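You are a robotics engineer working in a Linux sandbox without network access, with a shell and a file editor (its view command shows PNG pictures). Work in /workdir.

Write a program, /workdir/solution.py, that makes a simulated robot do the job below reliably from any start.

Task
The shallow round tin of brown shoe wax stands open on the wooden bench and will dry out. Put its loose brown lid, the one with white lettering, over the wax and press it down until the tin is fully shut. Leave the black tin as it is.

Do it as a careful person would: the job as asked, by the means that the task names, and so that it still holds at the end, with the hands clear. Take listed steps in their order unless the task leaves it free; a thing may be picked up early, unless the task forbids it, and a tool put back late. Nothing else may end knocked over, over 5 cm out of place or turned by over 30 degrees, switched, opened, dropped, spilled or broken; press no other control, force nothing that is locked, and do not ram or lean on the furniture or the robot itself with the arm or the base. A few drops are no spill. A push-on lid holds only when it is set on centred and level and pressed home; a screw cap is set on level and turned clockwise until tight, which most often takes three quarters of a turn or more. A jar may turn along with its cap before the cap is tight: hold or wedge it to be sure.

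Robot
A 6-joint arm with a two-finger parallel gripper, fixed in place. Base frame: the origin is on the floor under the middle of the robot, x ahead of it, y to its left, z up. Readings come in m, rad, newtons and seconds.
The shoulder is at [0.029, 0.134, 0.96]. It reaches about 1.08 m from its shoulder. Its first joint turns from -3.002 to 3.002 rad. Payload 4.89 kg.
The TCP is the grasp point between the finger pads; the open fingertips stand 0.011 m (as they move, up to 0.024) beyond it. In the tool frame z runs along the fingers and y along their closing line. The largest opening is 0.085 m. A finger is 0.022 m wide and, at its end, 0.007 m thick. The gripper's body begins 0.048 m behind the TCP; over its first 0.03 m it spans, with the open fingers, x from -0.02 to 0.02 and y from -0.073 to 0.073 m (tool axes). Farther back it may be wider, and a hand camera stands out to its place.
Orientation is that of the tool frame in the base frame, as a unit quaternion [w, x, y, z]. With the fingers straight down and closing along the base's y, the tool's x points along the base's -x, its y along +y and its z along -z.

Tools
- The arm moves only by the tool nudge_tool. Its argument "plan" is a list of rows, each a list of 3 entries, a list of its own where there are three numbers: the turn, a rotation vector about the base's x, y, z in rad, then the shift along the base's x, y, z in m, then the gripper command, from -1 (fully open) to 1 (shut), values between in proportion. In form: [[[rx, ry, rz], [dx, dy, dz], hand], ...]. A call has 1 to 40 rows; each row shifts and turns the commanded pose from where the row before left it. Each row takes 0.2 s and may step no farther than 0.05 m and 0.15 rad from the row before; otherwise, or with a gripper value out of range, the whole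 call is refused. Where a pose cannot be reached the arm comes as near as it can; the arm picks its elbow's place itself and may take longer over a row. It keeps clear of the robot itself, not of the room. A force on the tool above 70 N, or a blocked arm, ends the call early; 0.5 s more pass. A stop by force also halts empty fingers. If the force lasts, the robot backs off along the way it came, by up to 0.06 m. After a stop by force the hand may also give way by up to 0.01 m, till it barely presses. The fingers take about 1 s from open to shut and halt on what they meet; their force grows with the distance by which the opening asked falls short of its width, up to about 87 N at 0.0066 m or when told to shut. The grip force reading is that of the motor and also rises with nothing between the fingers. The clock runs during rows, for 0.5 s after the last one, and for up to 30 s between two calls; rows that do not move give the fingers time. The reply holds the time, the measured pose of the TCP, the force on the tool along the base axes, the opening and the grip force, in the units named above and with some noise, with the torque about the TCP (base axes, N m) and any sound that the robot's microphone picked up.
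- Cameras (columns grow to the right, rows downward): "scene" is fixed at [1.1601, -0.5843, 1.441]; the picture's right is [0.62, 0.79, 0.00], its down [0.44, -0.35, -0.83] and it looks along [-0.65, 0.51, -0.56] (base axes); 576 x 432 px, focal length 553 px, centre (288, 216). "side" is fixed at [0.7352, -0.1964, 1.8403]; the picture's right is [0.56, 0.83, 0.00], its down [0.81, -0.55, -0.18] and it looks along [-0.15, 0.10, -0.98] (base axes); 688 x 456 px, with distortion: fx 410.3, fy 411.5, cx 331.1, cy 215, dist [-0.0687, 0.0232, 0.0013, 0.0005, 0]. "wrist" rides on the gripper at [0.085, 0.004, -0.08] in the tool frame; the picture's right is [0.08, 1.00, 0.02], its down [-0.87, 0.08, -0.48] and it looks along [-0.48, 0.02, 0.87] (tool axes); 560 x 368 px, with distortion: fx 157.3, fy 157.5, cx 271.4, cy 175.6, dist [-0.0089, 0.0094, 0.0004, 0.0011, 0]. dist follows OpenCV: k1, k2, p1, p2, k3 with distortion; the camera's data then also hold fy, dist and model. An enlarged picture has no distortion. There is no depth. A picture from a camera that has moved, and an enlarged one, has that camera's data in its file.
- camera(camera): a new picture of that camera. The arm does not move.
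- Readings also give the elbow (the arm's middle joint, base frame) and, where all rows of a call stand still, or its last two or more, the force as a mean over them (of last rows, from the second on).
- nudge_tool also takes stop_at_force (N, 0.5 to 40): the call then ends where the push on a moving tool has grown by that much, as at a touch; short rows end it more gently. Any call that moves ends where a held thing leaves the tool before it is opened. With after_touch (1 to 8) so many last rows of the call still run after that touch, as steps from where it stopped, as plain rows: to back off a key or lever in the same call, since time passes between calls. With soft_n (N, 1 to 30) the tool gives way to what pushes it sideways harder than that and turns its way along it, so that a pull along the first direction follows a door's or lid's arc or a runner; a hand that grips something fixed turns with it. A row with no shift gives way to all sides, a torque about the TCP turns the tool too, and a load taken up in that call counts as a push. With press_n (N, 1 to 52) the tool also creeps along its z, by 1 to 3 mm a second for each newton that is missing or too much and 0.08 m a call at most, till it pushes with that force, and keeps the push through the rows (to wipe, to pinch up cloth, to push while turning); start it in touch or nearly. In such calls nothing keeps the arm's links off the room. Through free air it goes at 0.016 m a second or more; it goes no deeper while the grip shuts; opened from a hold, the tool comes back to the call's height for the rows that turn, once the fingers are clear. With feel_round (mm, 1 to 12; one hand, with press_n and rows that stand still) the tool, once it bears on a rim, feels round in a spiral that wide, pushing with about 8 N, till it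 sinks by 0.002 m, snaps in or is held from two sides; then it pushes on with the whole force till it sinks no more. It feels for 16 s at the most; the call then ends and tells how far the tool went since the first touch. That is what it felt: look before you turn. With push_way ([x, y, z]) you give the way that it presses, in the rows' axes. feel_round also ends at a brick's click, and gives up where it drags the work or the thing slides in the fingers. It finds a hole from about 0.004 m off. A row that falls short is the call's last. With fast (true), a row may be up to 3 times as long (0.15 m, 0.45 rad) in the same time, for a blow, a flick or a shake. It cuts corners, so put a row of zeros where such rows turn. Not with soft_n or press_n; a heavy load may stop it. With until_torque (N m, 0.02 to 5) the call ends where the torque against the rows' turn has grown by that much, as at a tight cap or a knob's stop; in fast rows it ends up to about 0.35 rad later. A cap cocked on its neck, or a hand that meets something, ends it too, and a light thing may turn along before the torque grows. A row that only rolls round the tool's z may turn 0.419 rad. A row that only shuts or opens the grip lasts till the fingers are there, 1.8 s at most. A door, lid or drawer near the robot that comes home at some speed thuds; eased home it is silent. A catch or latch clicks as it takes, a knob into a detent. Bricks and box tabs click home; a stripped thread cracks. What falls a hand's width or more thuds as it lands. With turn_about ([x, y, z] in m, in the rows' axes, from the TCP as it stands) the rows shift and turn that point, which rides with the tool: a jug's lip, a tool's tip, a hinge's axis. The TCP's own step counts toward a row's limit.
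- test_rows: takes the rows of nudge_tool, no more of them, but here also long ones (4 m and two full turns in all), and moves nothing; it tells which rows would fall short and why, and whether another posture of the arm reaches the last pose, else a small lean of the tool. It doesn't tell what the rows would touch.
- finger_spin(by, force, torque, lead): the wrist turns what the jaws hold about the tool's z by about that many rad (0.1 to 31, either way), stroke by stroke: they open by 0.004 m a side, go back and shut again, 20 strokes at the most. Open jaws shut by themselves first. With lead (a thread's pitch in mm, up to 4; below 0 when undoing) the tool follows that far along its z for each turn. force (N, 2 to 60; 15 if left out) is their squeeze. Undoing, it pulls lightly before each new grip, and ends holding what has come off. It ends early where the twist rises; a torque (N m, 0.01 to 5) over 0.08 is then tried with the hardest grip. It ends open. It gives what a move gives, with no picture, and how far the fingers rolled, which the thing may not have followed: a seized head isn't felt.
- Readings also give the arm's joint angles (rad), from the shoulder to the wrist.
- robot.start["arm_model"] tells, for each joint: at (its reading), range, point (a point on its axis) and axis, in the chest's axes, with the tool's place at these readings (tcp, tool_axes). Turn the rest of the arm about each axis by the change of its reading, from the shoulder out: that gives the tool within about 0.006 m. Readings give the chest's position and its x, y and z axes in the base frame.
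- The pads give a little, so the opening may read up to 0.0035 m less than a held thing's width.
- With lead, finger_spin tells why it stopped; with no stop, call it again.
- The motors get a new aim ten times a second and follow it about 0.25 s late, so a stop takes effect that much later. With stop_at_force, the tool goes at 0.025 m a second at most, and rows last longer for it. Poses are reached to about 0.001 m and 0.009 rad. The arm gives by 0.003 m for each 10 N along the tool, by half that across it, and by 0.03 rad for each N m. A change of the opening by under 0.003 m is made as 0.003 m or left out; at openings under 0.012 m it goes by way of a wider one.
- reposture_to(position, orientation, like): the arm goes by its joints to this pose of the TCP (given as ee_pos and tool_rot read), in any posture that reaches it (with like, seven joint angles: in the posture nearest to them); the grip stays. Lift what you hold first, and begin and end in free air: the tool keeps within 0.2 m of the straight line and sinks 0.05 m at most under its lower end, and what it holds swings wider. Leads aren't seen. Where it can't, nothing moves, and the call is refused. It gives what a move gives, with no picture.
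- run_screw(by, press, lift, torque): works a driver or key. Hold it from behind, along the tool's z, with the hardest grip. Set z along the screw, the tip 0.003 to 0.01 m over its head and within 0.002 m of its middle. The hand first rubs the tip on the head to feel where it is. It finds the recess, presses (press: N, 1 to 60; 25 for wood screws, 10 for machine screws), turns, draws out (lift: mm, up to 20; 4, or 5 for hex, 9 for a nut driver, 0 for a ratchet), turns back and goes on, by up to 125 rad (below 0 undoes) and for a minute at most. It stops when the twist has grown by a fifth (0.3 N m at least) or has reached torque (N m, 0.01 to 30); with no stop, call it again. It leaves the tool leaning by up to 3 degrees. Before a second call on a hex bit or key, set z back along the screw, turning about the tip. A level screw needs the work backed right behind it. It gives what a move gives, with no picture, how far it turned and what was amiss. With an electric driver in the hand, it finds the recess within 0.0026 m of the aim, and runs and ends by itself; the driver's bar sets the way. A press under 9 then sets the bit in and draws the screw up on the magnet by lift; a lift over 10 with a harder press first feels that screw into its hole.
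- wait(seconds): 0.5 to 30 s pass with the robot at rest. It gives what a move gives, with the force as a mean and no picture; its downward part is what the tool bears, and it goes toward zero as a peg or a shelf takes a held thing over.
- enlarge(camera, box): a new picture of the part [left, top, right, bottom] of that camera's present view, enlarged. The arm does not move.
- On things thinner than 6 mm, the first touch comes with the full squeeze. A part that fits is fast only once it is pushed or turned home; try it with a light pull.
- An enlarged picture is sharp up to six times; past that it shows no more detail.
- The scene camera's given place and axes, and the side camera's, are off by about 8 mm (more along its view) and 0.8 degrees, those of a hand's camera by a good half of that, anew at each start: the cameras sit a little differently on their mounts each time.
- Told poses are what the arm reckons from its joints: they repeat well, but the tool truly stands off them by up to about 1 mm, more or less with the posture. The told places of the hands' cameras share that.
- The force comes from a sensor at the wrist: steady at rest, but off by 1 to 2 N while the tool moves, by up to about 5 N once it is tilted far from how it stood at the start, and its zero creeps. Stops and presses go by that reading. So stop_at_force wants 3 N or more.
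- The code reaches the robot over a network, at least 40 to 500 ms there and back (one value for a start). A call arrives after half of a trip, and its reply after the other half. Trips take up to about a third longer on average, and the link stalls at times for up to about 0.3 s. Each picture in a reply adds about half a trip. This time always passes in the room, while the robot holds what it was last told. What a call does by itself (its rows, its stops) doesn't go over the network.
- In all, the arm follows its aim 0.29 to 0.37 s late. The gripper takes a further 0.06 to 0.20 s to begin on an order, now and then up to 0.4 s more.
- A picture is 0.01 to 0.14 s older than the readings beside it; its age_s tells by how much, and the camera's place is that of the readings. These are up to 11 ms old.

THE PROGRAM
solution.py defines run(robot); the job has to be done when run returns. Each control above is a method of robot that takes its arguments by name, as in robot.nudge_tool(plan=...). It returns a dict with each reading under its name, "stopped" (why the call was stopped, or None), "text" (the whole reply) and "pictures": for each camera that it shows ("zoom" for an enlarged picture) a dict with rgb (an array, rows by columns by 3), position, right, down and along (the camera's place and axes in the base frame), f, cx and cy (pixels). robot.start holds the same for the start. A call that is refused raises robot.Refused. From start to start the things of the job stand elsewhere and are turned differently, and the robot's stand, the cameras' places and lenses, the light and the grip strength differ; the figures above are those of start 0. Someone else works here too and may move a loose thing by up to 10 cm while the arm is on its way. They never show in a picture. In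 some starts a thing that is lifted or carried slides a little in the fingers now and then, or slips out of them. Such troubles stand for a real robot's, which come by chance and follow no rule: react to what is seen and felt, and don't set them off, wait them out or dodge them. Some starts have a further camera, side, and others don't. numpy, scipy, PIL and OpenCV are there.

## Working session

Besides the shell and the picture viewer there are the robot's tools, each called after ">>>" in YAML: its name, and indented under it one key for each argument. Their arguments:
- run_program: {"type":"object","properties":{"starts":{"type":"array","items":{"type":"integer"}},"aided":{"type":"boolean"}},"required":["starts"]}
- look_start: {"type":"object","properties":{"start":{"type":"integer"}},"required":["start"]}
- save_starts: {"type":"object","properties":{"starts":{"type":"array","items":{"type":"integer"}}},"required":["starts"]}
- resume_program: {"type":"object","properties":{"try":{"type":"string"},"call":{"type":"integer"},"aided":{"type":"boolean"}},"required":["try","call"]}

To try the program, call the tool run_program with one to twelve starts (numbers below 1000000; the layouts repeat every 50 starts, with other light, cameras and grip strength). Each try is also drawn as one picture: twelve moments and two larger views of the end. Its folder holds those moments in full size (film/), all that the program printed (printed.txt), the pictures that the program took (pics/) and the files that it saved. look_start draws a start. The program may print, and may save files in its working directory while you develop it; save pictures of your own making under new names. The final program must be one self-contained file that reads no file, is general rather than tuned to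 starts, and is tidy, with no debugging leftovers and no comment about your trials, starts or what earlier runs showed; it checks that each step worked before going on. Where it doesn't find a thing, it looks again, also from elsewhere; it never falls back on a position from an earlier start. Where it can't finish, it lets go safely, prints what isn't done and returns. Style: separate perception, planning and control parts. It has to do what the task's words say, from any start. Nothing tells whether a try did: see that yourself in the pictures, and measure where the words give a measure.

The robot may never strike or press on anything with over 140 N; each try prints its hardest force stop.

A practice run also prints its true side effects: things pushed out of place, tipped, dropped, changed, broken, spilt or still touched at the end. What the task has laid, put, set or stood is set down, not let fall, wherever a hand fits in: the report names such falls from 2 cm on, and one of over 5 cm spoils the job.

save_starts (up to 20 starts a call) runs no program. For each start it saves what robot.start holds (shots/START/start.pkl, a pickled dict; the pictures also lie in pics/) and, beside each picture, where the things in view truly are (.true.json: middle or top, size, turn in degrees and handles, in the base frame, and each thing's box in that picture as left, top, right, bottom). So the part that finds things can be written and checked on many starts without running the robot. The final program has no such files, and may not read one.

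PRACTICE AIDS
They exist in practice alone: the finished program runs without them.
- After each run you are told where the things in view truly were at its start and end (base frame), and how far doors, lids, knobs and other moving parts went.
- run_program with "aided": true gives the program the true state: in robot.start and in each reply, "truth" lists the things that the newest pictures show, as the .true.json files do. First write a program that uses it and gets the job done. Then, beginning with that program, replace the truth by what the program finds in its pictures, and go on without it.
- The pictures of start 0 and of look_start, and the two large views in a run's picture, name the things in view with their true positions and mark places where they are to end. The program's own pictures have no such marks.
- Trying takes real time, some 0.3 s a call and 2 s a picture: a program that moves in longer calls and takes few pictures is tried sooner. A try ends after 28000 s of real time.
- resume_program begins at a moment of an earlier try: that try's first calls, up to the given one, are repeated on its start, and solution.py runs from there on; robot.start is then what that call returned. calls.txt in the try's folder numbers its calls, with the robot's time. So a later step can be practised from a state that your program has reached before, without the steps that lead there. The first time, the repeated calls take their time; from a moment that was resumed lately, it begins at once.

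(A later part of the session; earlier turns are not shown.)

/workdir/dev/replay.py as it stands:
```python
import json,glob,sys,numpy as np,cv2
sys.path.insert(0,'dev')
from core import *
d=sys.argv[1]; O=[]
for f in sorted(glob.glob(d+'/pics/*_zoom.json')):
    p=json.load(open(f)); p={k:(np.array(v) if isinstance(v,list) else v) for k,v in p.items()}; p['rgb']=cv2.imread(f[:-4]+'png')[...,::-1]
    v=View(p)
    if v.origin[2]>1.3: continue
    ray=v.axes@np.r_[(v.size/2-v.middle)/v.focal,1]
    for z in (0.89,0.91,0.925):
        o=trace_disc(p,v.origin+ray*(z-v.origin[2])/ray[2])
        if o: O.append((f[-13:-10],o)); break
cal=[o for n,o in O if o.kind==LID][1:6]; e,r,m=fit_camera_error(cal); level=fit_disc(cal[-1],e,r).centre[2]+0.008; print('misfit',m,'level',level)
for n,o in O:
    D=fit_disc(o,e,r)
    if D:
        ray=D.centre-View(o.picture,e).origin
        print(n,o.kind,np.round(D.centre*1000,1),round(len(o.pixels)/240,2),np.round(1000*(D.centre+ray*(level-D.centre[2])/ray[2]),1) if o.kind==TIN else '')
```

>>> run_program:
  starts: [236,237,238,239,240,241,242,243,244,245,246,247]

```text
start 236: the program ran to its end; ended at 84 s after 70 calls; force stops 0; side effects: none; picture: runs/049_start236/film.png
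truly, at the start (base frame, m): shoe wax tin middle [0.781, -0.495, 0.891], turned 26.0 degrees
truly, at the end (base frame, m): shoe wax tin middle [0.78, -0.495, 0.891], turned 26.0 degrees; wax tin lid middle [0.78, -0.495, 0.903], turned -75.0 degrees; wax tin lid middle [0.869, -0.306, 0.903], turned -95.0 degrees; shoe wax tin middle [0.869, -0.306, 0.891], turned -95.0 degrees; checked napkin middle [1.146, -0.461, 0.883], its own corners [[1.021, -0.327, 0.883], [1.012, -0.586, 0.883], [1.272, -0.595, 0.883], [1.281, -0.335, 0.883]], 100% lying open; flannel middle [1.076, -0.788, 0.886], its own corners [[0.993, -0.67, 0.886], [0.957, -0.864, 0.886], [1.152, -0.901, 0.887], [1.188, -0.708, 0.886]], 100% lying open
The brown tin is shut.

start 237: the program ran to its end; ended at 83 s after 65 calls; force stops 0; side effects: none; picture: runs/049_start237/film.png
truly, at the start (base frame, m): shoe wax tin middle [0.915, -0.272, 0.889], turned 150.0 degrees; wax tin lid middle [0.867, -0.121, 0.901], turned -97.0 degrees; wax tin lid middle [0.786, -0.445, 0.885], turned -110.0 degrees; shoe wax tin middle [0.867, -0.121, 0.889], turned -97.0 degrees
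truly, at the end (base frame, m): shoe wax tin middle [0.915, -0.271, 0.889], turned 148.0 degrees; wax tin lid middle [0.915, -0.271, 0.901], turned -96.0 degrees; wax tin lid middle [0.867, -0.121, 0.901], turned -97.0 degrees; shoe wax tin middle [0.867, -0.121, 0.889], turned -97.0 degrees; tea towel middle [1.131, -0.099, 0.882], its own corners [[1.029, 0.104, 0.887], [0.991, -0.248, 0.885], [1.216, -0.291, 0.885], [1.256, 0.062, 0.882]], 100% lying open; checked napkin middle [1.119, -0.466, 0.882], its own corners [[0.997, -0.328, 0.882], [0.981, -0.588, 0.882], [1.24, -0.604, 0.882], [1.257, -0.345, 0.882]], 100% lying open; clothes peg jaw middle [1.276, -0.214, 0.892], turned to -0.0 degrees (shut 0.0, open 19.0); clothes peg middle [1.286, -0.212, 0.892], turned -96.0 degrees; clothes peg middle [1.301, -0.214, 0.892], turned 85.0 degrees; clothes peg jaw middle [1.285, -0.135, 0.892], turned to -0.0 degrees (shut 0.0, open 19.0); clothes peg jaw middle [1.31, -0.212, 0.892], turned to -0.0 degrees (shut 0.0, open 19.0); clothes peg middle [1.295, -0.134, 0.892], turned -95.0 degrees; clothes peg jaw middle [1.309, -0.138, 0.892], turned to -0.0 degrees (shut 0.0, open 19.0)
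truly, parts that move: clothes peg jaw turns from 0 (shut) to 19 (open) degrees: -0 at the start, -0 to -0 on the way, -0 at the end; clothes peg jaw turns from 0 (shut) to 19 (open) degrees: -0 at the start, -0 to -0 on the way, -0 at the end; clothes peg jaw turns from 0 (shut) to 19 (open) degrees: -0 at the start, -0 to -0 on the way, -0 at the end; clothes peg jaw turns from 0 (shut) to 19 (open) degrees: -0 at the start, -0 to -0 on the way, -0 at the end; clothes peg jaw turns from 0 (shut) to 19 (open) degrees: -0 at the start, -0 to -0 on the way, -0 at the end; clothes peg jaw turns from 0 (shut) to 19 (open) degrees: -0 at the start, -0 to -0 on the way, -0 at the end
The brown tin is shut.

start 238: the program ran to its end; ended at 103 s after 68 calls; force stops 0; side effects: none; picture: runs/049_start238/film.png
truly, at the start (base frame, m): shoe wax tin middle [0.923, -0.016, 0.897], turned 37.0 degrees
truly, at the end (base frame, m): shoe wax tin middle [0.923, -0.016, 0.897], turned 37.0 degrees; wax tin lid middle [0.923, -0.016, 0.909], turned -62.0 degrees; wax tin lid middle [0.895, 0.105, 0.909], turned -90.0 degrees; shoe wax tin middle [0.895, 0.105, 0.897], turned -90.0 degrees; tea towel middle [1.155, 0.051, 0.89], its own corners [[1.03, 0.242, 0.895], [1.031, -0.112, 0.893], [1.26, -0.13, 0.893], [1.261, 0.225, 0.89]], 100% lying open; checked napkin middle [1.183, -0.315, 0.89], its own corners [[1.047, -0.191, 0.89], [1.059, -0.451, 0.89], [1.319, -0.439, 0.89], [1.306, -0.179, 0.89]], 100% lying open
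The brown tin is shut.

start 239: the program ran to its end; ended at 76 s after 64 calls; force stops 0; side effects: none; picture: runs/049_start239/film.png
truly, at the start (base frame, m): shoe wax tin middle [0.882, -0.242, 0.885], turned 96.0 degrees
truly, at the end (base frame, m): shoe wax tin middle [0.882, -0.242, 0.885], turned 96.0 degrees; wax tin lid middle [0.882, -0.242, 0.897], turned -97.0 degrees; wax tin lid middle [0.879, -0.03, 0.897], turned -92.0 degrees; shoe wax tin middle [0.879, -0.03, 0.885], turned -92.0 degrees; checked napkin middle [1.159, -0.367, 0.877], its own corners [[1.026, -0.24, 0.877], [1.032, -0.5, 0.878], [1.292, -0.494, 0.877], [1.286, -0.234, 0.877]], 100% lying open; tea towel middle [1.14, 0.0, 0.878], its own corners [[1.02, 0.193, 0.883], [1.013, -0.16, 0.881], [1.241, -0.184, 0.881], [1.25, 0.171, 0.878]], 100% lying open
The brown tin is shut.

start 240: the program ran to its end; ended at 97 s after 77 calls; force stops 0; side effects: none; picture: runs/049_start240/film.png
truly, at the start (base frame, m): shoe wax tin middle [0.898, -0.157, 0.888], turned 35.0 degrees
truly, at the end (base frame, m): shoe wax tin middle [0.821, -0.145, 0.888], turned 32.0 degrees; wax tin lid middle [0.821, -0.145, 0.9], turned -64.0 degrees; wax tin lid middle [0.879, -0.045, 0.9], turned -92.0 degrees; shoe wax tin middle [0.879, -0.045, 0.888], turned -92.0 degrees; tea towel middle [1.14, -0.026, 0.881], its own corners [[1.02, 0.167, 0.885], [1.012, -0.186, 0.883], [1.241, -0.21, 0.883], [1.25, 0.145, 0.881]], 100% lying open; checked napkin middle [1.159, -0.393, 0.88], its own corners [[1.026, -0.266, 0.88], [1.032, -0.526, 0.88], [1.292, -0.52, 0.88], [1.286, -0.26, 0.88]], 100% lying open
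The brown tin is shut.

start 241: the program ran to its end; ended at 79 s after 65 calls; force stops 0; side effects: none; picture: runs/049_start241/film.png
truly, at the start (base frame, m): shoe wax tin middle [0.867, -0.299, 0.883], turned 76.0 degrees; wax tin lid middle [0.832, -0.069, 0.896], turned -85.0 degrees; shoe wax tin middle [0.832, -0.069, 0.883], turned -85.0 degrees
truly, at the end (base frame, m): shoe wax tin middle [0.867, -0.298, 0.883], turned 76.0 degrees; wax tin lid middle [0.867, -0.298, 0.896], turned -77.0 degrees; wax tin lid middle [0.832, -0.069, 0.896], turned -85.0 degrees; shoe wax tin middle [0.832, -0.069, 0.883], turned -85.0 degrees; checked napkin middle [1.137, -0.236, 0.876], its own corners [[0.991, -0.125, 0.876], [1.026, -0.383, 0.876], [1.284, -0.347, 0.876], [1.248, -0.089, 0.876]], 100% lying open; flannel middle [1.123, -0.571, 0.879], its own corners [[1.022, -0.469, 0.879], [1.02, -0.666, 0.878], [1.218, -0.669, 0.879], [1.22, -0.472, 0.878]], 100% lying open
The brown tin is shut.

start 242: the program ran to its end; ended at 110 s after 68 calls; force stops 0; side effects: none; picture: runs/049_start242/film.png
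truly, at the start (base frame, m): shoe wax tin middle [0.84, -0.35, 0.891], turned -122.0 degrees; wax tin lid middle [0.892, -0.13, 0.903], turned -89.0 degrees; shoe wax tin middle [0.892, -0.13, 0.891], turned -89.0 degrees
truly, at the end (base frame, m): shoe wax tin middle [0.84, -0.349, 0.891], turned -122.0 degrees; wax tin lid middle [0.84, -0.349, 0.903], turned -48.0 degrees; wax tin lid middle [0.892, -0.13, 0.903], turned -89.0 degrees; shoe wax tin middle [0.892, -0.13, 0.891], turned -89.0 degrees; checked napkin middle [1.185, -0.293, 0.883], its own corners [[1.046, -0.172, 0.883], [1.064, -0.432, 0.884], [1.323, -0.414, 0.883], [1.305, -0.154, 0.883]], 100% lying open
The brown tin is shut.

start 243: the program ran to its end; ended at 81 s after 63 calls; force stops 0; side effects: none; picture: runs/049_start243/film.png
truly, at the start (base frame, m): shoe wax tin middle [0.853, -0.168, 0.879], turned 68.0 degrees; wax tin lid middle [0.92, 0.0, 0.891], turned -87.0 degrees; shoe wax tin middle [0.92, 0.0, 0.879], turned -87.0 degrees
truly, at the end (base frame, m): shoe wax tin middle [0.852, -0.167, 0.879], turned 68.0 degrees; wax tin lid middle [0.852, -0.167, 0.891], turned -76.0 degrees; wax tin lid middle [0.92, 0.0, 0.891], turned -87.0 degrees; shoe wax tin middle [0.92, 0.0, 0.879], turned -87.0 degrees; tea towel middle [1.179, 0.039, 0.872], its own corners [[1.044, 0.223, 0.877], [1.065, -0.13, 0.875], [1.294, -0.136, 0.875], [1.275, 0.218, 0.872]], 100% lying open; checked napkin middle [1.227, -0.325, 0.871], its own corners [[1.084, -0.209, 0.871], [1.111, -0.468, 0.872], [1.37, -0.441, 0.871], [1.343, -0.182, 0.871]], 100% lying open
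The brown tin is shut.

start 244: the program ran to its end; ended at 81 s after 65 calls; force stops 0; side effects: none; picture: runs/049_start244/film.png
truly, at the start (base frame, m): shoe wax tin middle [0.985, -0.304, 0.887], turned 143.0 degrees
truly, at the end (base frame, m): shoe wax tin middle [0.985, -0.304, 0.887], turned 143.0 degrees; wax tin lid middle [0.985, -0.304, 0.899], turned -81.0 degrees; checked napkin middle [1.183, -0.426, 0.88], its own corners [[1.054, -0.296, 0.88], [1.053, -0.556, 0.88], [1.313, -0.557, 0.88], [1.314, -0.297, 0.88]], 100% lying open; wax tin lid middle [0.917, 0.008, 0.899], turned -93.0 degrees; shoe wax tin middle [0.917, 0.008, 0.887], turned -93.0 degrees; tea towel middle [1.174, -0.059, 0.88], its own corners [[1.06, 0.138, 0.885], [1.042, -0.215, 0.883], [1.27, -0.245, 0.883], [1.289, 0.109, 0.88]], 100% lying open; clothes peg middle [1.335, -0.163, 0.89], turned -92.0 degrees; clothes peg middle [1.35, -0.164, 0.89], turned 89.0 degrees; clothes peg jaw middle [1.36, -0.161, 0.89], turned to -0.0 degrees (shut 0.0, open 19.0)
truly, parts that move: clothes peg jaw turns from 0 (shut) to 19 (open) degrees: -0 at the start, -0 to -0 on the way, -0 at the end; clothes peg jaw turns from 0 (shut) to 19 (open) degrees: -0 at the start, -0 to -0 on the way, -0 at the end; clothes peg jaw turns from 0 (shut) to 19 (open) degrees: -0 at the start, -0 to -0 on the way, -0 at the end; clothes peg jaw turns from 0 (shut) to 19 (open) degrees: -0 at the start, -0 to -0 on the way, -0 at the end; clothes peg jaw turns from 0 (shut) to 19 (open) degrees: -0 at the start, -0 to -0 on the way, -0 at the end
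The brown tin is shut.

start 245: the program ran to its end; ended at 76 s after 67 calls; force stops 0; side effects: none; picture: runs/049_start245/film.png
truly, at the start (base frame, m): shoe wax tin middle [0.83, -0.298, 0.88], turned -66.0 degrees
truly, at the end (base frame, m): shoe wax tin middle [0.83, -0.298, 0.88], turned -66.0 degrees; wax tin lid middle [0.83, -0.298, 0.893], turned -44.0 degrees; wax tin lid middle [0.896, -0.094, 0.893], turned -88.0 degrees; shoe wax tin middle [0.896, -0.094, 0.88], turned -88.0 degrees; checked napkin middle [1.195, -0.306, 0.873], its own corners [[1.053, -0.188, 0.873], [1.077, -0.447, 0.873], [1.336, -0.423, 0.873], [1.312, -0.164, 0.873]], 100% lying open
The brown tin is shut.

start 246: the program ran to its end; ended at 83 s after 63 calls; force stops 0; side effects: none; picture: runs/049_start246/film.png
truly, at the start (base frame, m): shoe wax tin middle [0.974, -0.029, 0.88], turned -124.0 degrees
truly, at the end (base frame, m): shoe wax tin middle [0.975, -0.029, 0.88], turned -124.0 degrees; wax tin lid middle [0.975, -0.029, 0.892], turned -68.0 degrees; wax tin lid middle [0.882, 0.231, 0.892], turned -83.0 degrees; shoe wax tin middle [0.882, 0.231, 0.88], turned -83.0 degrees; tea towel middle [1.151, 0.17, 0.873], its own corners [[1.005, 0.344, 0.878], [1.048, -0.007, 0.876], [1.278, 0.002, 0.875], [1.236, 0.354, 0.873]], 100% lying open; checked napkin middle [1.223, -0.191, 0.872], its own corners [[1.073, -0.084, 0.872], [1.117, -0.341, 0.872], [1.373, -0.297, 0.872], [1.33, -0.041, 0.872]], 100% lying open
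truly, parts that move: clothes peg jaw turns from 0 (shut) to 19 (open) degrees: -0 at the start, -0 to -0 on the way, -0 at the end; clothes peg jaw turns from 0 (shut) to 19 (open) degrees: -0 at the start, -0 to -0 on the way, -0 at the end; clothes peg jaw turns from 0 (shut) to 19 (open) degrees: -0 at the start, -0 to -0 on the way, -0 at the end; clothes peg jaw turns from 0 (shut) to 19 (open) degrees: -0 at the start, -0 to -0 on the way, -0 at the end
The brown tin is shut.

start 247: the program ran to its end; ended at 72 s after 65 calls; force stops 0; side effects: none; picture: runs/049_start247/film.png
truly, at the start (base frame, m): shoe wax tin middle [0.973, -0.195, 0.895], turned -160.0 degrees; wax tin lid middle [0.909, 0.042, 0.907], turned -88.0 degrees; shoe wax tin middle [0.909, 0.042, 0.895], turned -88.0 degrees
truly, at the end (base frame, m): shoe wax tin middle [0.973, -0.195, 0.895], turned -160.0 degrees; wax tin lid middle [0.973, -0.195, 0.907], turned -73.0 degrees; wax tin lid middle [0.909, 0.042, 0.907], turned -88.0 degrees; shoe wax tin middle [0.909, 0.042, 0.895], turned -88.0 degrees; checked napkin middle [1.21, -0.27, 0.887], its own corners [[1.069, -0.152, 0.887], [1.092, -0.411, 0.887], [1.351, -0.388, 0.887], [1.328, -0.129, 0.887]], 100% lying open; tea towel middle [1.167, 0.095, 0.888], its own corners [[1.036, 0.281, 0.893], [1.051, -0.073, 0.891], [1.28, -0.082, 0.891], [1.267, 0.273, 0.888]], 100% lying open; clothes peg jaw middle [1.328, 0.003, 0.898], turned to -0.0 degrees (shut 0.0, open 19.0); clothes peg middle [1.337, 0.006, 0.898], turned -87.0 degrees
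truly, parts that move: clothes peg jaw turns from 0 (shut) to 19 (open) degrees: -0 at the start, -0 to -0 on the way, -0 at the end; clothes peg jaw turns from 0 (shut) to 19 (open) degrees: -0 at the start, -0 to -0 on the way, -0 at the end; clothes peg jaw turns from 0 (shut) to 19 (open) degrees: -0 at the start, -0 to -0 on the way, -0 at the end; clothes peg jaw turns from 0 (shut) to 19 (open) degrees: -0 at the start, -0 to -0 on the way, -0 at the end
The brown tin is shut.
```

View /workdir/runs/049_start240/film.png

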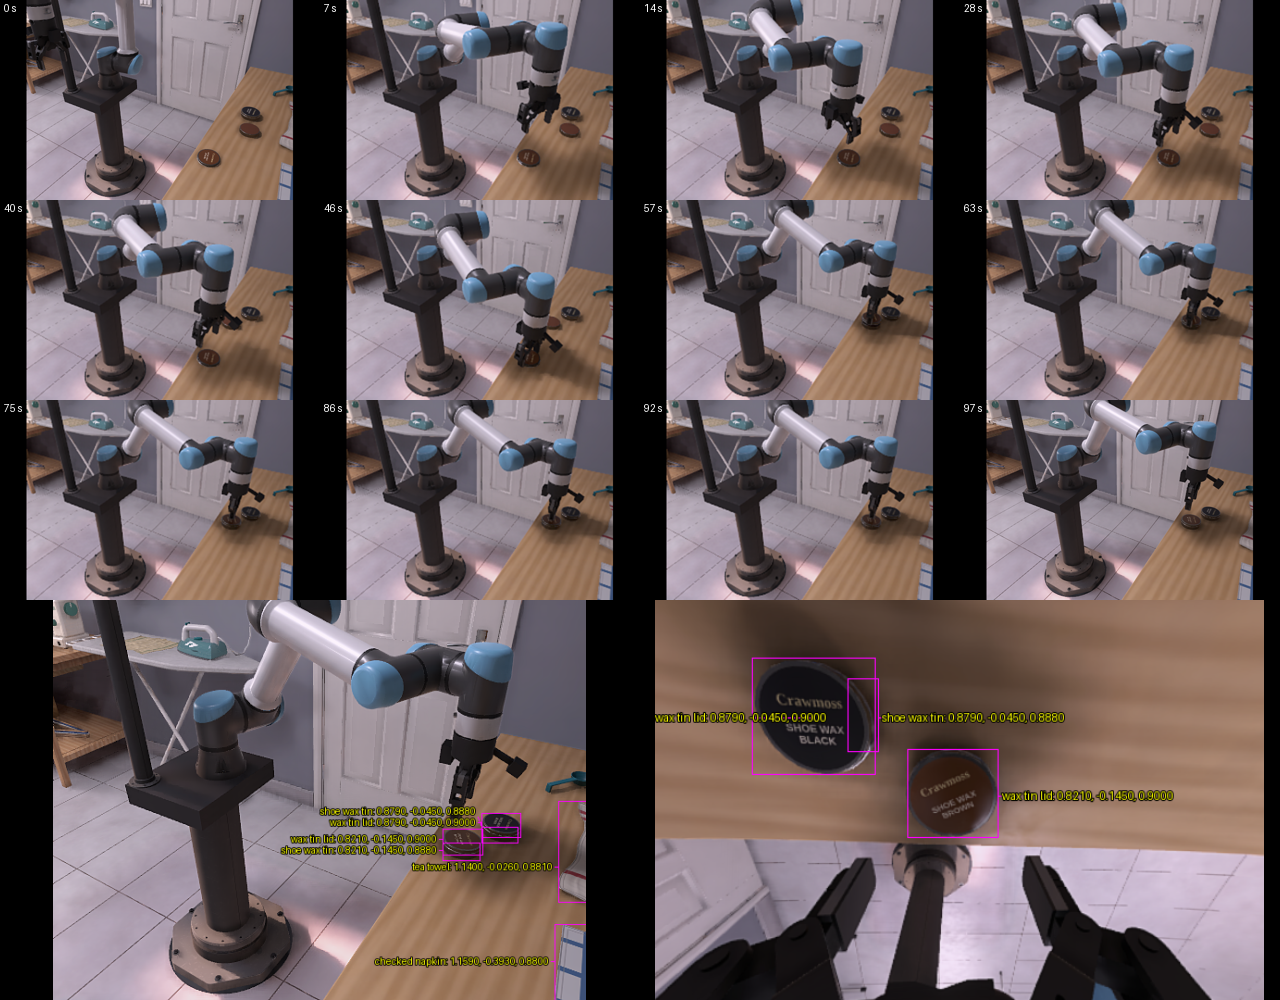

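>>> run_program:
  starts: [248,249,300,301,302,303,304,305,306,307,308,309]

```text
start 248: the program ran to its end; ended at 74 s after 63 calls; force stops 0; side effects: none; picture: runs/050_start248/film.png
truly, at the start (base frame, m): shoe wax tin middle [0.709, -0.513, 0.88], turned -60.0 degrees
truly, at the end (base frame, m): shoe wax tin middle [0.767, -0.447, 0.88], turned -60.0 degrees; wax tin lid middle [0.767, -0.447, 0.892], turned -84.0 degrees; wax tin lid middle [0.801, -0.338, 0.892], turned -96.0 degrees; shoe wax tin middle [0.801, -0.338, 0.88], turned -96.0 degrees; checked napkin middle [1.073, -0.509, 0.872], its own corners [[0.952, -0.371, 0.872], [0.936, -0.63, 0.873], [1.195, -0.646, 0.872], [1.211, -0.387, 0.872]], 100% lying open
The brown tin is shut.

start 249: the program ran to its end; ended at 73 s after 62 calls; force stops 0; side effects: none; picture: runs/050_start249/film.png
truly, at the start (base frame, m): shoe wax tin middle [0.91, -0.494, 0.879], turned 41.0 degrees
truly, at the end (base frame, m): shoe wax tin middle [0.91, -0.496, 0.879], turned 42.0 degrees; wax tin lid middle [0.91, -0.496, 0.891], turned -90.0 degrees; flannel middle [1.119, -0.638, 0.874], its own corners [[1.024, -0.531, 0.874], [1.011, -0.727, 0.874], [1.209, -0.741, 0.875], [1.221, -0.545, 0.874]], 100% lying open; checked napkin middle [1.151, -0.304, 0.871], its own corners [[1.011, -0.186, 0.871], [1.033, -0.445, 0.871], [1.292, -0.423, 0.871], [1.27, -0.164, 0.871]], 100% lying open; wax tin lid middle [0.854, -0.094, 0.891], turned -88.0 degrees; shoe wax tin middle [0.854, -0.094, 0.879], turned -88.0 degrees; dosing cup middle [1.292, -0.526, 0.902], turned -111.0 degrees; scrubbing brush middle [1.043, -0.868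, 0.891], turned -109.0 degrees
The brown tin is shut.

start 300: the program ran to its end; ended at 71 s after 65 calls; force stops 0; side effects: none; picture: runs/050_start300/film.png
truly, at the start (base frame, m): shoe wax tin middle [0.829, -0.195, 0.886], turned 52.0 degrees; wax tin lid middle [0.875, -0.066, 0.898], turned -96.0 degrees; shoe wax tin middle [0.875, -0.066, 0.886], turned -96.0 degrees
truly, at the end (base frame, m): shoe wax tin middle [0.83, -0.194, 0.886], turned 51.0 degrees; wax tin lid middle [0.83, -0.194, 0.898], turned -80.0 degrees; wax tin lid middle [0.875, -0.066, 0.898], turned -96.0 degrees; shoe wax tin middle [0.875, -0.066, 0.886], turned -96.0 degrees; tea towel middle [1.137, -0.054, 0.879], its own corners [[1.032, 0.148, 0.884], [0.999, -0.205, 0.882], [1.225, -0.244, 0.882], [1.259, 0.109, 0.879]], 100% lying open; checked napkin middle [1.13, -0.421, 0.878], its own corners [[1.007, -0.285, 0.878], [0.994, -0.545, 0.879], [1.254, -0.557, 0.878], [1.266, -0.298, 0.878]], 100% lying open
The brown tin is shut.

start 301: the program ran to its end; ended at 93 s after 72 calls; force stops 0; side effects: none; picture: runs/050_start301/film.png
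truly, at the start (base frame, m): shoe wax tin middle [0.79, -0.389, 0.887], turned -44.0 degrees
truly, at the end (base frame, m): shoe wax tin middle [0.79, -0.389, 0.887], turned -44.0 degrees; wax tin lid middle [0.79, -0.389, 0.899], turned -67.0 degrees; wax tin lid middle [0.854, -0.264, 0.899], turned -92.0 degrees; shoe wax tin middle [0.854, -0.264, 0.887], turned -92.0 degrees; checked napkin middle [1.142, -0.35, 0.879], its own corners [[1.009, -0.223, 0.879], [1.015, -0.483, 0.879], [1.275, -0.477, 0.879], [1.269, -0.217, 0.879]], 100% lying open; flannel middle [1.089, -0.681, 0.882], its own corners [[1.001, -0.568, 0.882], [0.976, -0.763, 0.882], [1.172, -0.79, 0.883], [1.197, -0.594, 0.882]], 100% lying open
The brown tin is shut.

start 302: the program ran to its end; ended at 82 s after 64 calls; force stops 0; side effects: none; picture: runs/050_start302/film.png
truly, at the start (base frame, m): shoe wax tin middle [0.898, -0.099, 0.894], turned 171.0 degrees; wax tin lid middle [0.796, -0.204, 0.89], turned -93.0 degrees; wax tin lid middle [0.826, 0.125, 0.906], turned -88.0 degrees
truly, at the end (base frame, m): shoe wax tin middle [0.898, -0.1, 0.894], turned 171.0 degrees; wax tin lid middle [0.898, -0.1, 0.906], turned -85.0 degrees; wax tin lid middle [0.826, 0.125, 0.906], turned -88.0 degrees; shoe wax tin middle [0.826, 0.125, 0.894], turned -88.0 degrees; tea towel middle [1.089, 0.034, 0.887], its own corners [[0.958, 0.22, 0.892], [0.972, -0.134, 0.89], [1.202, -0.143, 0.89], [1.189, 0.212, 0.887]], 100% lying open; checked napkin middle [1.132, -0.331, 0.886], its own corners [[0.991, -0.212, 0.886], [1.013, -0.471, 0.887], [1.272, -0.449, 0.886], [1.25, -0.19, 0.886]], 100% lying open; powder scoop middle [0.969, 0.316,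 0.898], turned -115.0 degrees
The brown tin is shut.

start 303: the program ran to its end; ended at 78 s after 68 calls; force stops 0; side effects: none; picture: runs/050_start303/film.png
truly, at the start (base frame, m): shoe wax tin middle [0.822, -0.039, 0.879], turned 153.0 degrees; wax tin lid middle [0.838, 0.151, 0.891], turned -87.0 degrees; shoe wax tin middle [0.838, 0.151, 0.879], turned -87.0 degrees; powder scoop middle [0.933, 0.383, 0.882], turned -76.0 degrees
truly, at the end (base frame, m): shoe wax tin middle [0.821, -0.038, 0.879], turned 153.0 degrees; wax tin lid middle [0.821, -0.038, 0.891], turned -73.0 degrees; wax tin lid middle [0.838, 0.151, 0.891], turned -87.0 degrees; shoe wax tin middle [0.838, 0.151, 0.879], turned -87.0 degrees; tea towel middle [1.102, 0.091, 0.872], its own corners [[0.967, 0.274, 0.877], [0.989, -0.079, 0.875], [1.218, -0.084, 0.874], [1.198, 0.27, 0.872]], 100% lying open; checked napkin middle [1.152, -0.273, 0.871], its own corners [[1.009, -0.158, 0.871], [1.036, -0.416, 0.871], [1.295, -0.389, 0.871], [1.267, -0.13, 0.871]], 100% lying open
The brown tin is shut.

start 304: the program ran to its end; ended at 77 s after 64 calls; force stops 0; side effects: none; picture: runs/050_start304/film.png
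truly, at the start (base frame, m): shoe wax tin middle [0.95, -0.342, 0.896], turned -147.0 degrees; wax tin lid middle [0.871, -0.224, 0.908], turned -86.0 degrees; shoe wax tin middle [0.871, -0.224, 0.896], turned -86.0 degrees
truly, at the end (base frame, m): shoe wax tin middle [0.95, -0.342, 0.896], turned -147.0 degrees; wax tin lid middle [0.95, -0.342, 0.908], turned -72.0 degrees; wax tin lid middle [0.871, -0.224, 0.908], turned -86.0 degrees; shoe wax tin middle [0.871, -0.224, 0.896], turned -86.0 degrees; checked napkin middle [1.165, -0.281, 0.888], its own corners [[1.021, -0.167, 0.888], [1.052, -0.425, 0.889], [1.31, -0.394, 0.888], [1.279, -0.136, 0.888]], 100% lying open; flannel middle [1.145, -0.615, 0.891], its own corners [[1.046, -0.511, 0.891], [1.039, -0.708, 0.891], [1.238, -0.715, 0.892], [1.244, -0.518, 0.891]], 100% lying open; dosing cup middle [1.292, -0.504, 0.919], turned -132.0 degrees
The brown tin is shut.

start 305: the program ran to its end; ended at 74 s after 64 calls; force stops 0; side effects: none; picture: runs/050_start305/film.png
truly, at the start (base frame, m): shoe wax tin middle [0.839, -0.271, 0.886], turned 9.0 degrees
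truly, at the end (base frame, m): shoe wax tin middle [0.838, -0.27, 0.886], turned 9.0 degrees; wax tin lid middle [0.838, -0.27, 0.898], turned -89.0 degrees; wax tin lid middle [0.839, -0.132, 0.898], turned -86.0 degrees; shoe wax tin middle [0.839, -0.132, 0.886], turned -86.0 degrees; checked napkin middle [1.138, -0.259, 0.878], its own corners [[0.993, -0.145, 0.878], [1.024, -0.403, 0.878], [1.282, -0.373, 0.878], [1.252, -0.115, 0.878]], 100% lying open; flannel middle [1.117, -0.593, 0.881], its own corners [[1.018, -0.489, 0.881], [1.011, -0.686, 0.881], [1.209, -0.694, 0.882], [1.216, -0.497, 0.88]], 100% lying open
The brown tin is shut.

start 306: the program ran to its end; ended at 90 s after 63 calls; force stops 0; side effects: none; picture: runs/050_start306/film.png
truly, at the start (base frame, m): shoe wax tin middle [0.935, -0.115, 0.897], turned 83.0 degrees
truly, at the end (base frame, m): shoe wax tin middle [0.936, -0.114, 0.897], turned 83.0 degrees; wax tin lid middle [0.936, -0.114, 0.91], turned -59.0 degrees; wax tin lid middle [0.904, 0.045, 0.91], turned -89.0 degrees; shoe wax tin middle [0.904, 0.045, 0.897], turned -89.0 degrees; tea towel middle [1.164, 0.013, 0.891], its own corners [[1.037, 0.202, 0.895], [1.043, -0.152, 0.893], [1.272, -0.166, 0.893], [1.268, 0.188, 0.89]], 100% lying open; checked napkin middle [1.197, -0.353, 0.89], its own corners [[1.06, -0.231, 0.89], [1.075, -0.49, 0.89], [1.335, -0.474, 0.89], [1.319, -0.215, 0.89]], 100% lying open; clothes peg middle [1.331, -0.08, 0.901], turned -89.0 degrees; clothes peg middle [1.347, -0.08, 0.901], turned 92.0 degrees
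truly, parts that move: clothes peg jaw turns from 0 (shut) to 19 (open) degrees: -0 at the start, -0 to -0 on the way, -0 at the end; clothes peg jaw turns from 0 (shut) to 19 (open) degrees: -0 at the start, -0 to -0 on the way, -0 at the end; clothes peg jaw turns from 0 (shut) to 19 (open) degrees: -0 at the start, -0 to -0 on the way, -0 at the end
The brown tin is shut.

start 307: the program ran to its end; ended at 100 s after 66 calls; force stops 0; side effects: none; picture: runs/050_start307/film.png
truly, at the start (base frame, m): shoe wax tin middle [0.908, -0.445, 0.879], turned 152.0 degrees
truly, at the end (base frame, m): shoe wax tin middle [0.909, -0.445, 0.879], turned 152.0 degrees; wax tin lid middle [0.909, -0.445, 0.891], turned -95.0 degrees; wax tin lid middle [0.895, -0.244, 0.891], turned -95.0 degrees; shoe wax tin middle [0.895, -0.244, 0.879], turned -95.0 degrees; checked napkin middle [1.167, -0.445, 0.871], its own corners [[1.043, -0.31, 0.871], [1.033, -0.57, 0.871], [1.292, -0.58, 0.871], [1.302, -0.32, 0.871]], 100% lying open; flannel middle [1.095, -0.772, 0.874], its own corners [[1.013, -0.654, 0.874], [0.976, -0.847, 0.874], [1.171, -0.886, 0.875], [1.208, -0.692, 0.874]], 100% lying open
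The brown tin is shut.

start 308: the program ran to its end; ended at 84 s after 69 calls; force stops 0; side effects: none; picture: runs/050_start308/film.png
truly, at the start (base frame, m): shoe wax tin middle [0.843, 0.088, 0.897], turned -38.0 degrees; wax tin lid middle [0.858, -0.127, 0.893], turned -77.0 degrees; wax tin lid middle [0.893, 0.194, 0.909], turned -87.0 degrees; shoe wax tin middle [0.893, 0.194, 0.897], turned -87.0 degrees
truly, at the end (base frame, m): shoe wax tin middle [0.842, 0.087, 0.897], turned -38.0 degrees; wax tin lid middle [0.842, 0.087, 0.909], turned -63.0 degrees; wax tin lid middle [0.893, 0.194, 0.909], turned -87.0 degrees; shoe wax tin middle [0.893, 0.194, 0.897], turned -87.0 degrees; tea towel middle [1.157, 0.125, 0.89], its own corners [[1.023, 0.308, 0.894], [1.044, -0.045, 0.892], [1.273, -0.05, 0.892], [1.254, 0.304, 0.89]], 100% lying open; powder scoop middle [1.006, 0.401, 0.9], turned -121.0 degrees; washing powder tub middle [1.137, 0.399, 0.939], turned -94.0 degrees
The brown tin is shut.

start 309: the program ran to its end; ended at 118 s after 88 calls; force stops 0; side effects: none; picture: runs/050_start309/film.png
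truly, at the start (base frame, m): shoe wax tin middle [0.761, -0.337, 0.896], turned 24.0 degrees; wax tin lid middle [0.817, -0.178, 0.908], turned -91.0 degrees; shoe wax tin middle [0.817, -0.178, 0.896], turned -91.0 degrees; wax tin lid middle [0.768, -0.501, 0.892], turned -106.0 degrees
truly, at the end (base frame, m): shoe wax tin middle [0.761, -0.336, 0.896], turned 24.0 degrees; wax tin lid middle [0.761, -0.336, 0.908], turned -61.0 degrees; wax tin lid middle [0.817, -0.178, 0.908], turned -91.0 degrees; shoe wax tin middle [0.817, -0.178, 0.896], turned -91.0 degrees; checked napkin middle [1.102, -0.405, 0.889], its own corners [[0.968, -0.279, 0.889], [0.976, -0.539, 0.889], [1.236, -0.531, 0.889], [1.228, -0.271, 0.889]], 100% lying open
The brown tin is shut.
```

```bash
cd /workdir && cut -c1-150 runs/050_start309/calls.txt | sed -n 25,70p; ls runs/050_start309/pics | grep png | tr '\n' ' '; python3 dev/replay.py runs/050_start309 2>&1 | tail -30
```

```text
25 32.0 s enlarge
26 33.7 s nudge_tool
27 36.1 s nudge_tool
28 37.5 s nudge_tool
29 40.1 s nudge_tool
30 41.8 s nudge_tool
31 42.1 s enlarge
32 44.6 s nudge_tool
33 45.0 s enlarge
34 45.6 s enlarge
35 47.7 s nudge_tool
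36 49.3 s nudge_tool
37 50.7 s nudge_tool
38 52.6 s nudge_tool
39 52.9 s enlarge
40 54.6 s nudge_tool
41 54.9 s camera
42 55.5 s enlarge
43 56.1 s enlarge
44 58.2 s nudge_tool
45 58.5 s enlarge
46 60.6 s nudge_tool
47 61.0 s enlarge
48 61.6 s camera
49 62.2 s enlarge
50 62.9 s enlarge
51 65.0 s nudge_tool
52 65.3 s enlarge
53 67.0 s nudge_tool
54 68.9 s nudge_tool
55 70.9 s nudge_tool
56 72.4 s nudge_tool
57 72.7 s enlarge
58 75.5 s nudge_tool
59 75.8 s enlarge
60 76.4 s enlarge
61 78.7 s nudge_tool
62 79.1 s enlarge
63 80.8 s nudge_tool
64 82.0 s nudge_tool
65 83.1 s nudge_tool
66 84.2 s nudge_tool
67 85.4 s nudge_tool
68 86.7 s nudge_tool
69 87.0 s enlarge
70 89.1 s nudge_tool
000_scene.png 000_side.png 000_wrist.png 001_scene.png 002_zoom.png 003_zoom.png 004_zoom.png 007_wrist.png 008_zoom.png 009_zoom.png 011_zoom.png 014_zoom.png 016_zoom.png 019_zoom.png 021_zoom.png 024_zoom.png 025_wrist.png 026_zoom.png 027_zoom.png 029_zoom.png 037_zoom.png 039_zoom.png 040_zoom.png 047_zoom.png 049_wrist.png 050_zoom.png 051_zoom.png 054_zoom.png 056_zoom.png 057_wrist.png 059_zoom.png 060_zoom.png 062_zoom.png 069_zoom.png 071_zoom.png 072_zoom.png 075_zoom.png 083_zoom.png 088_zoom.png 107_zoom.png misfit 0.13162858952126624 level 0.9047352578005633
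008 lid [ 768.1 -500.2  896.9] 1.0 
009 tin [ 762.  -335.8  904.9] 0.76 [ 762.1 -335.7  904.7]
011 lid [ 767.8 -500.2  896.8] 1.0 
014 lid [ 768.1 -500.4  896.5] 1.0 
016 lid [ 768.  -500.2  896.7] 1.0 
019 lid [ 767.9 -500.2  896.5] 1.0 
021 lid [ 767.9 -500.2  896.7] 1.0 
024 lid [ 768.  -500.2  896.5] 0.91 
026 lid [ 768.  -500.1  896.4] 0.9 
027 tin [ 762.  -335.9  904.8] 0.95 [ 762.  -335.7  904.7]
029 lid [ 768.2 -500.3  896.6] 1.0 
037 lid [ 768.9 -500.4  926.5] 1.0 
039 tin [ 761.7 -335.6  904.2] 1.0 [ 762.1 -336.1  904.7]
040 lid [ 768.3 -440.4  926.3] 0.86 
051 lid [ 763.3 -359.4  913.1] 1.0 
054 lid [ 763.2 -359.4  912.8] 0.88 
056 lid [ 762.7 -359.7  912.5] 1.0 
060 lid [ 762.8 -359.7  912.5] 1.0 
062 lid [ 763.4 -359.4  912.6] 1.0 
069 lid [ 763.8 -358.9  925.2] 1.0 
071 tin [ 761.8 -335.6  904.2] 1.0 [ 762.2 -336.1  904.7]
072 lid [ 768.9 -440.2  922.1] 0.87 
075 lid [ 761.7 -335.4  925.9] 0.92 
083 lid [ 761.9 -335.7  914.5] 0.92 
088 lid [ 761.4 -335.7  914. ] 0.87 
107 lid [ 761.4 -335.7  912.9] 0.89 
```

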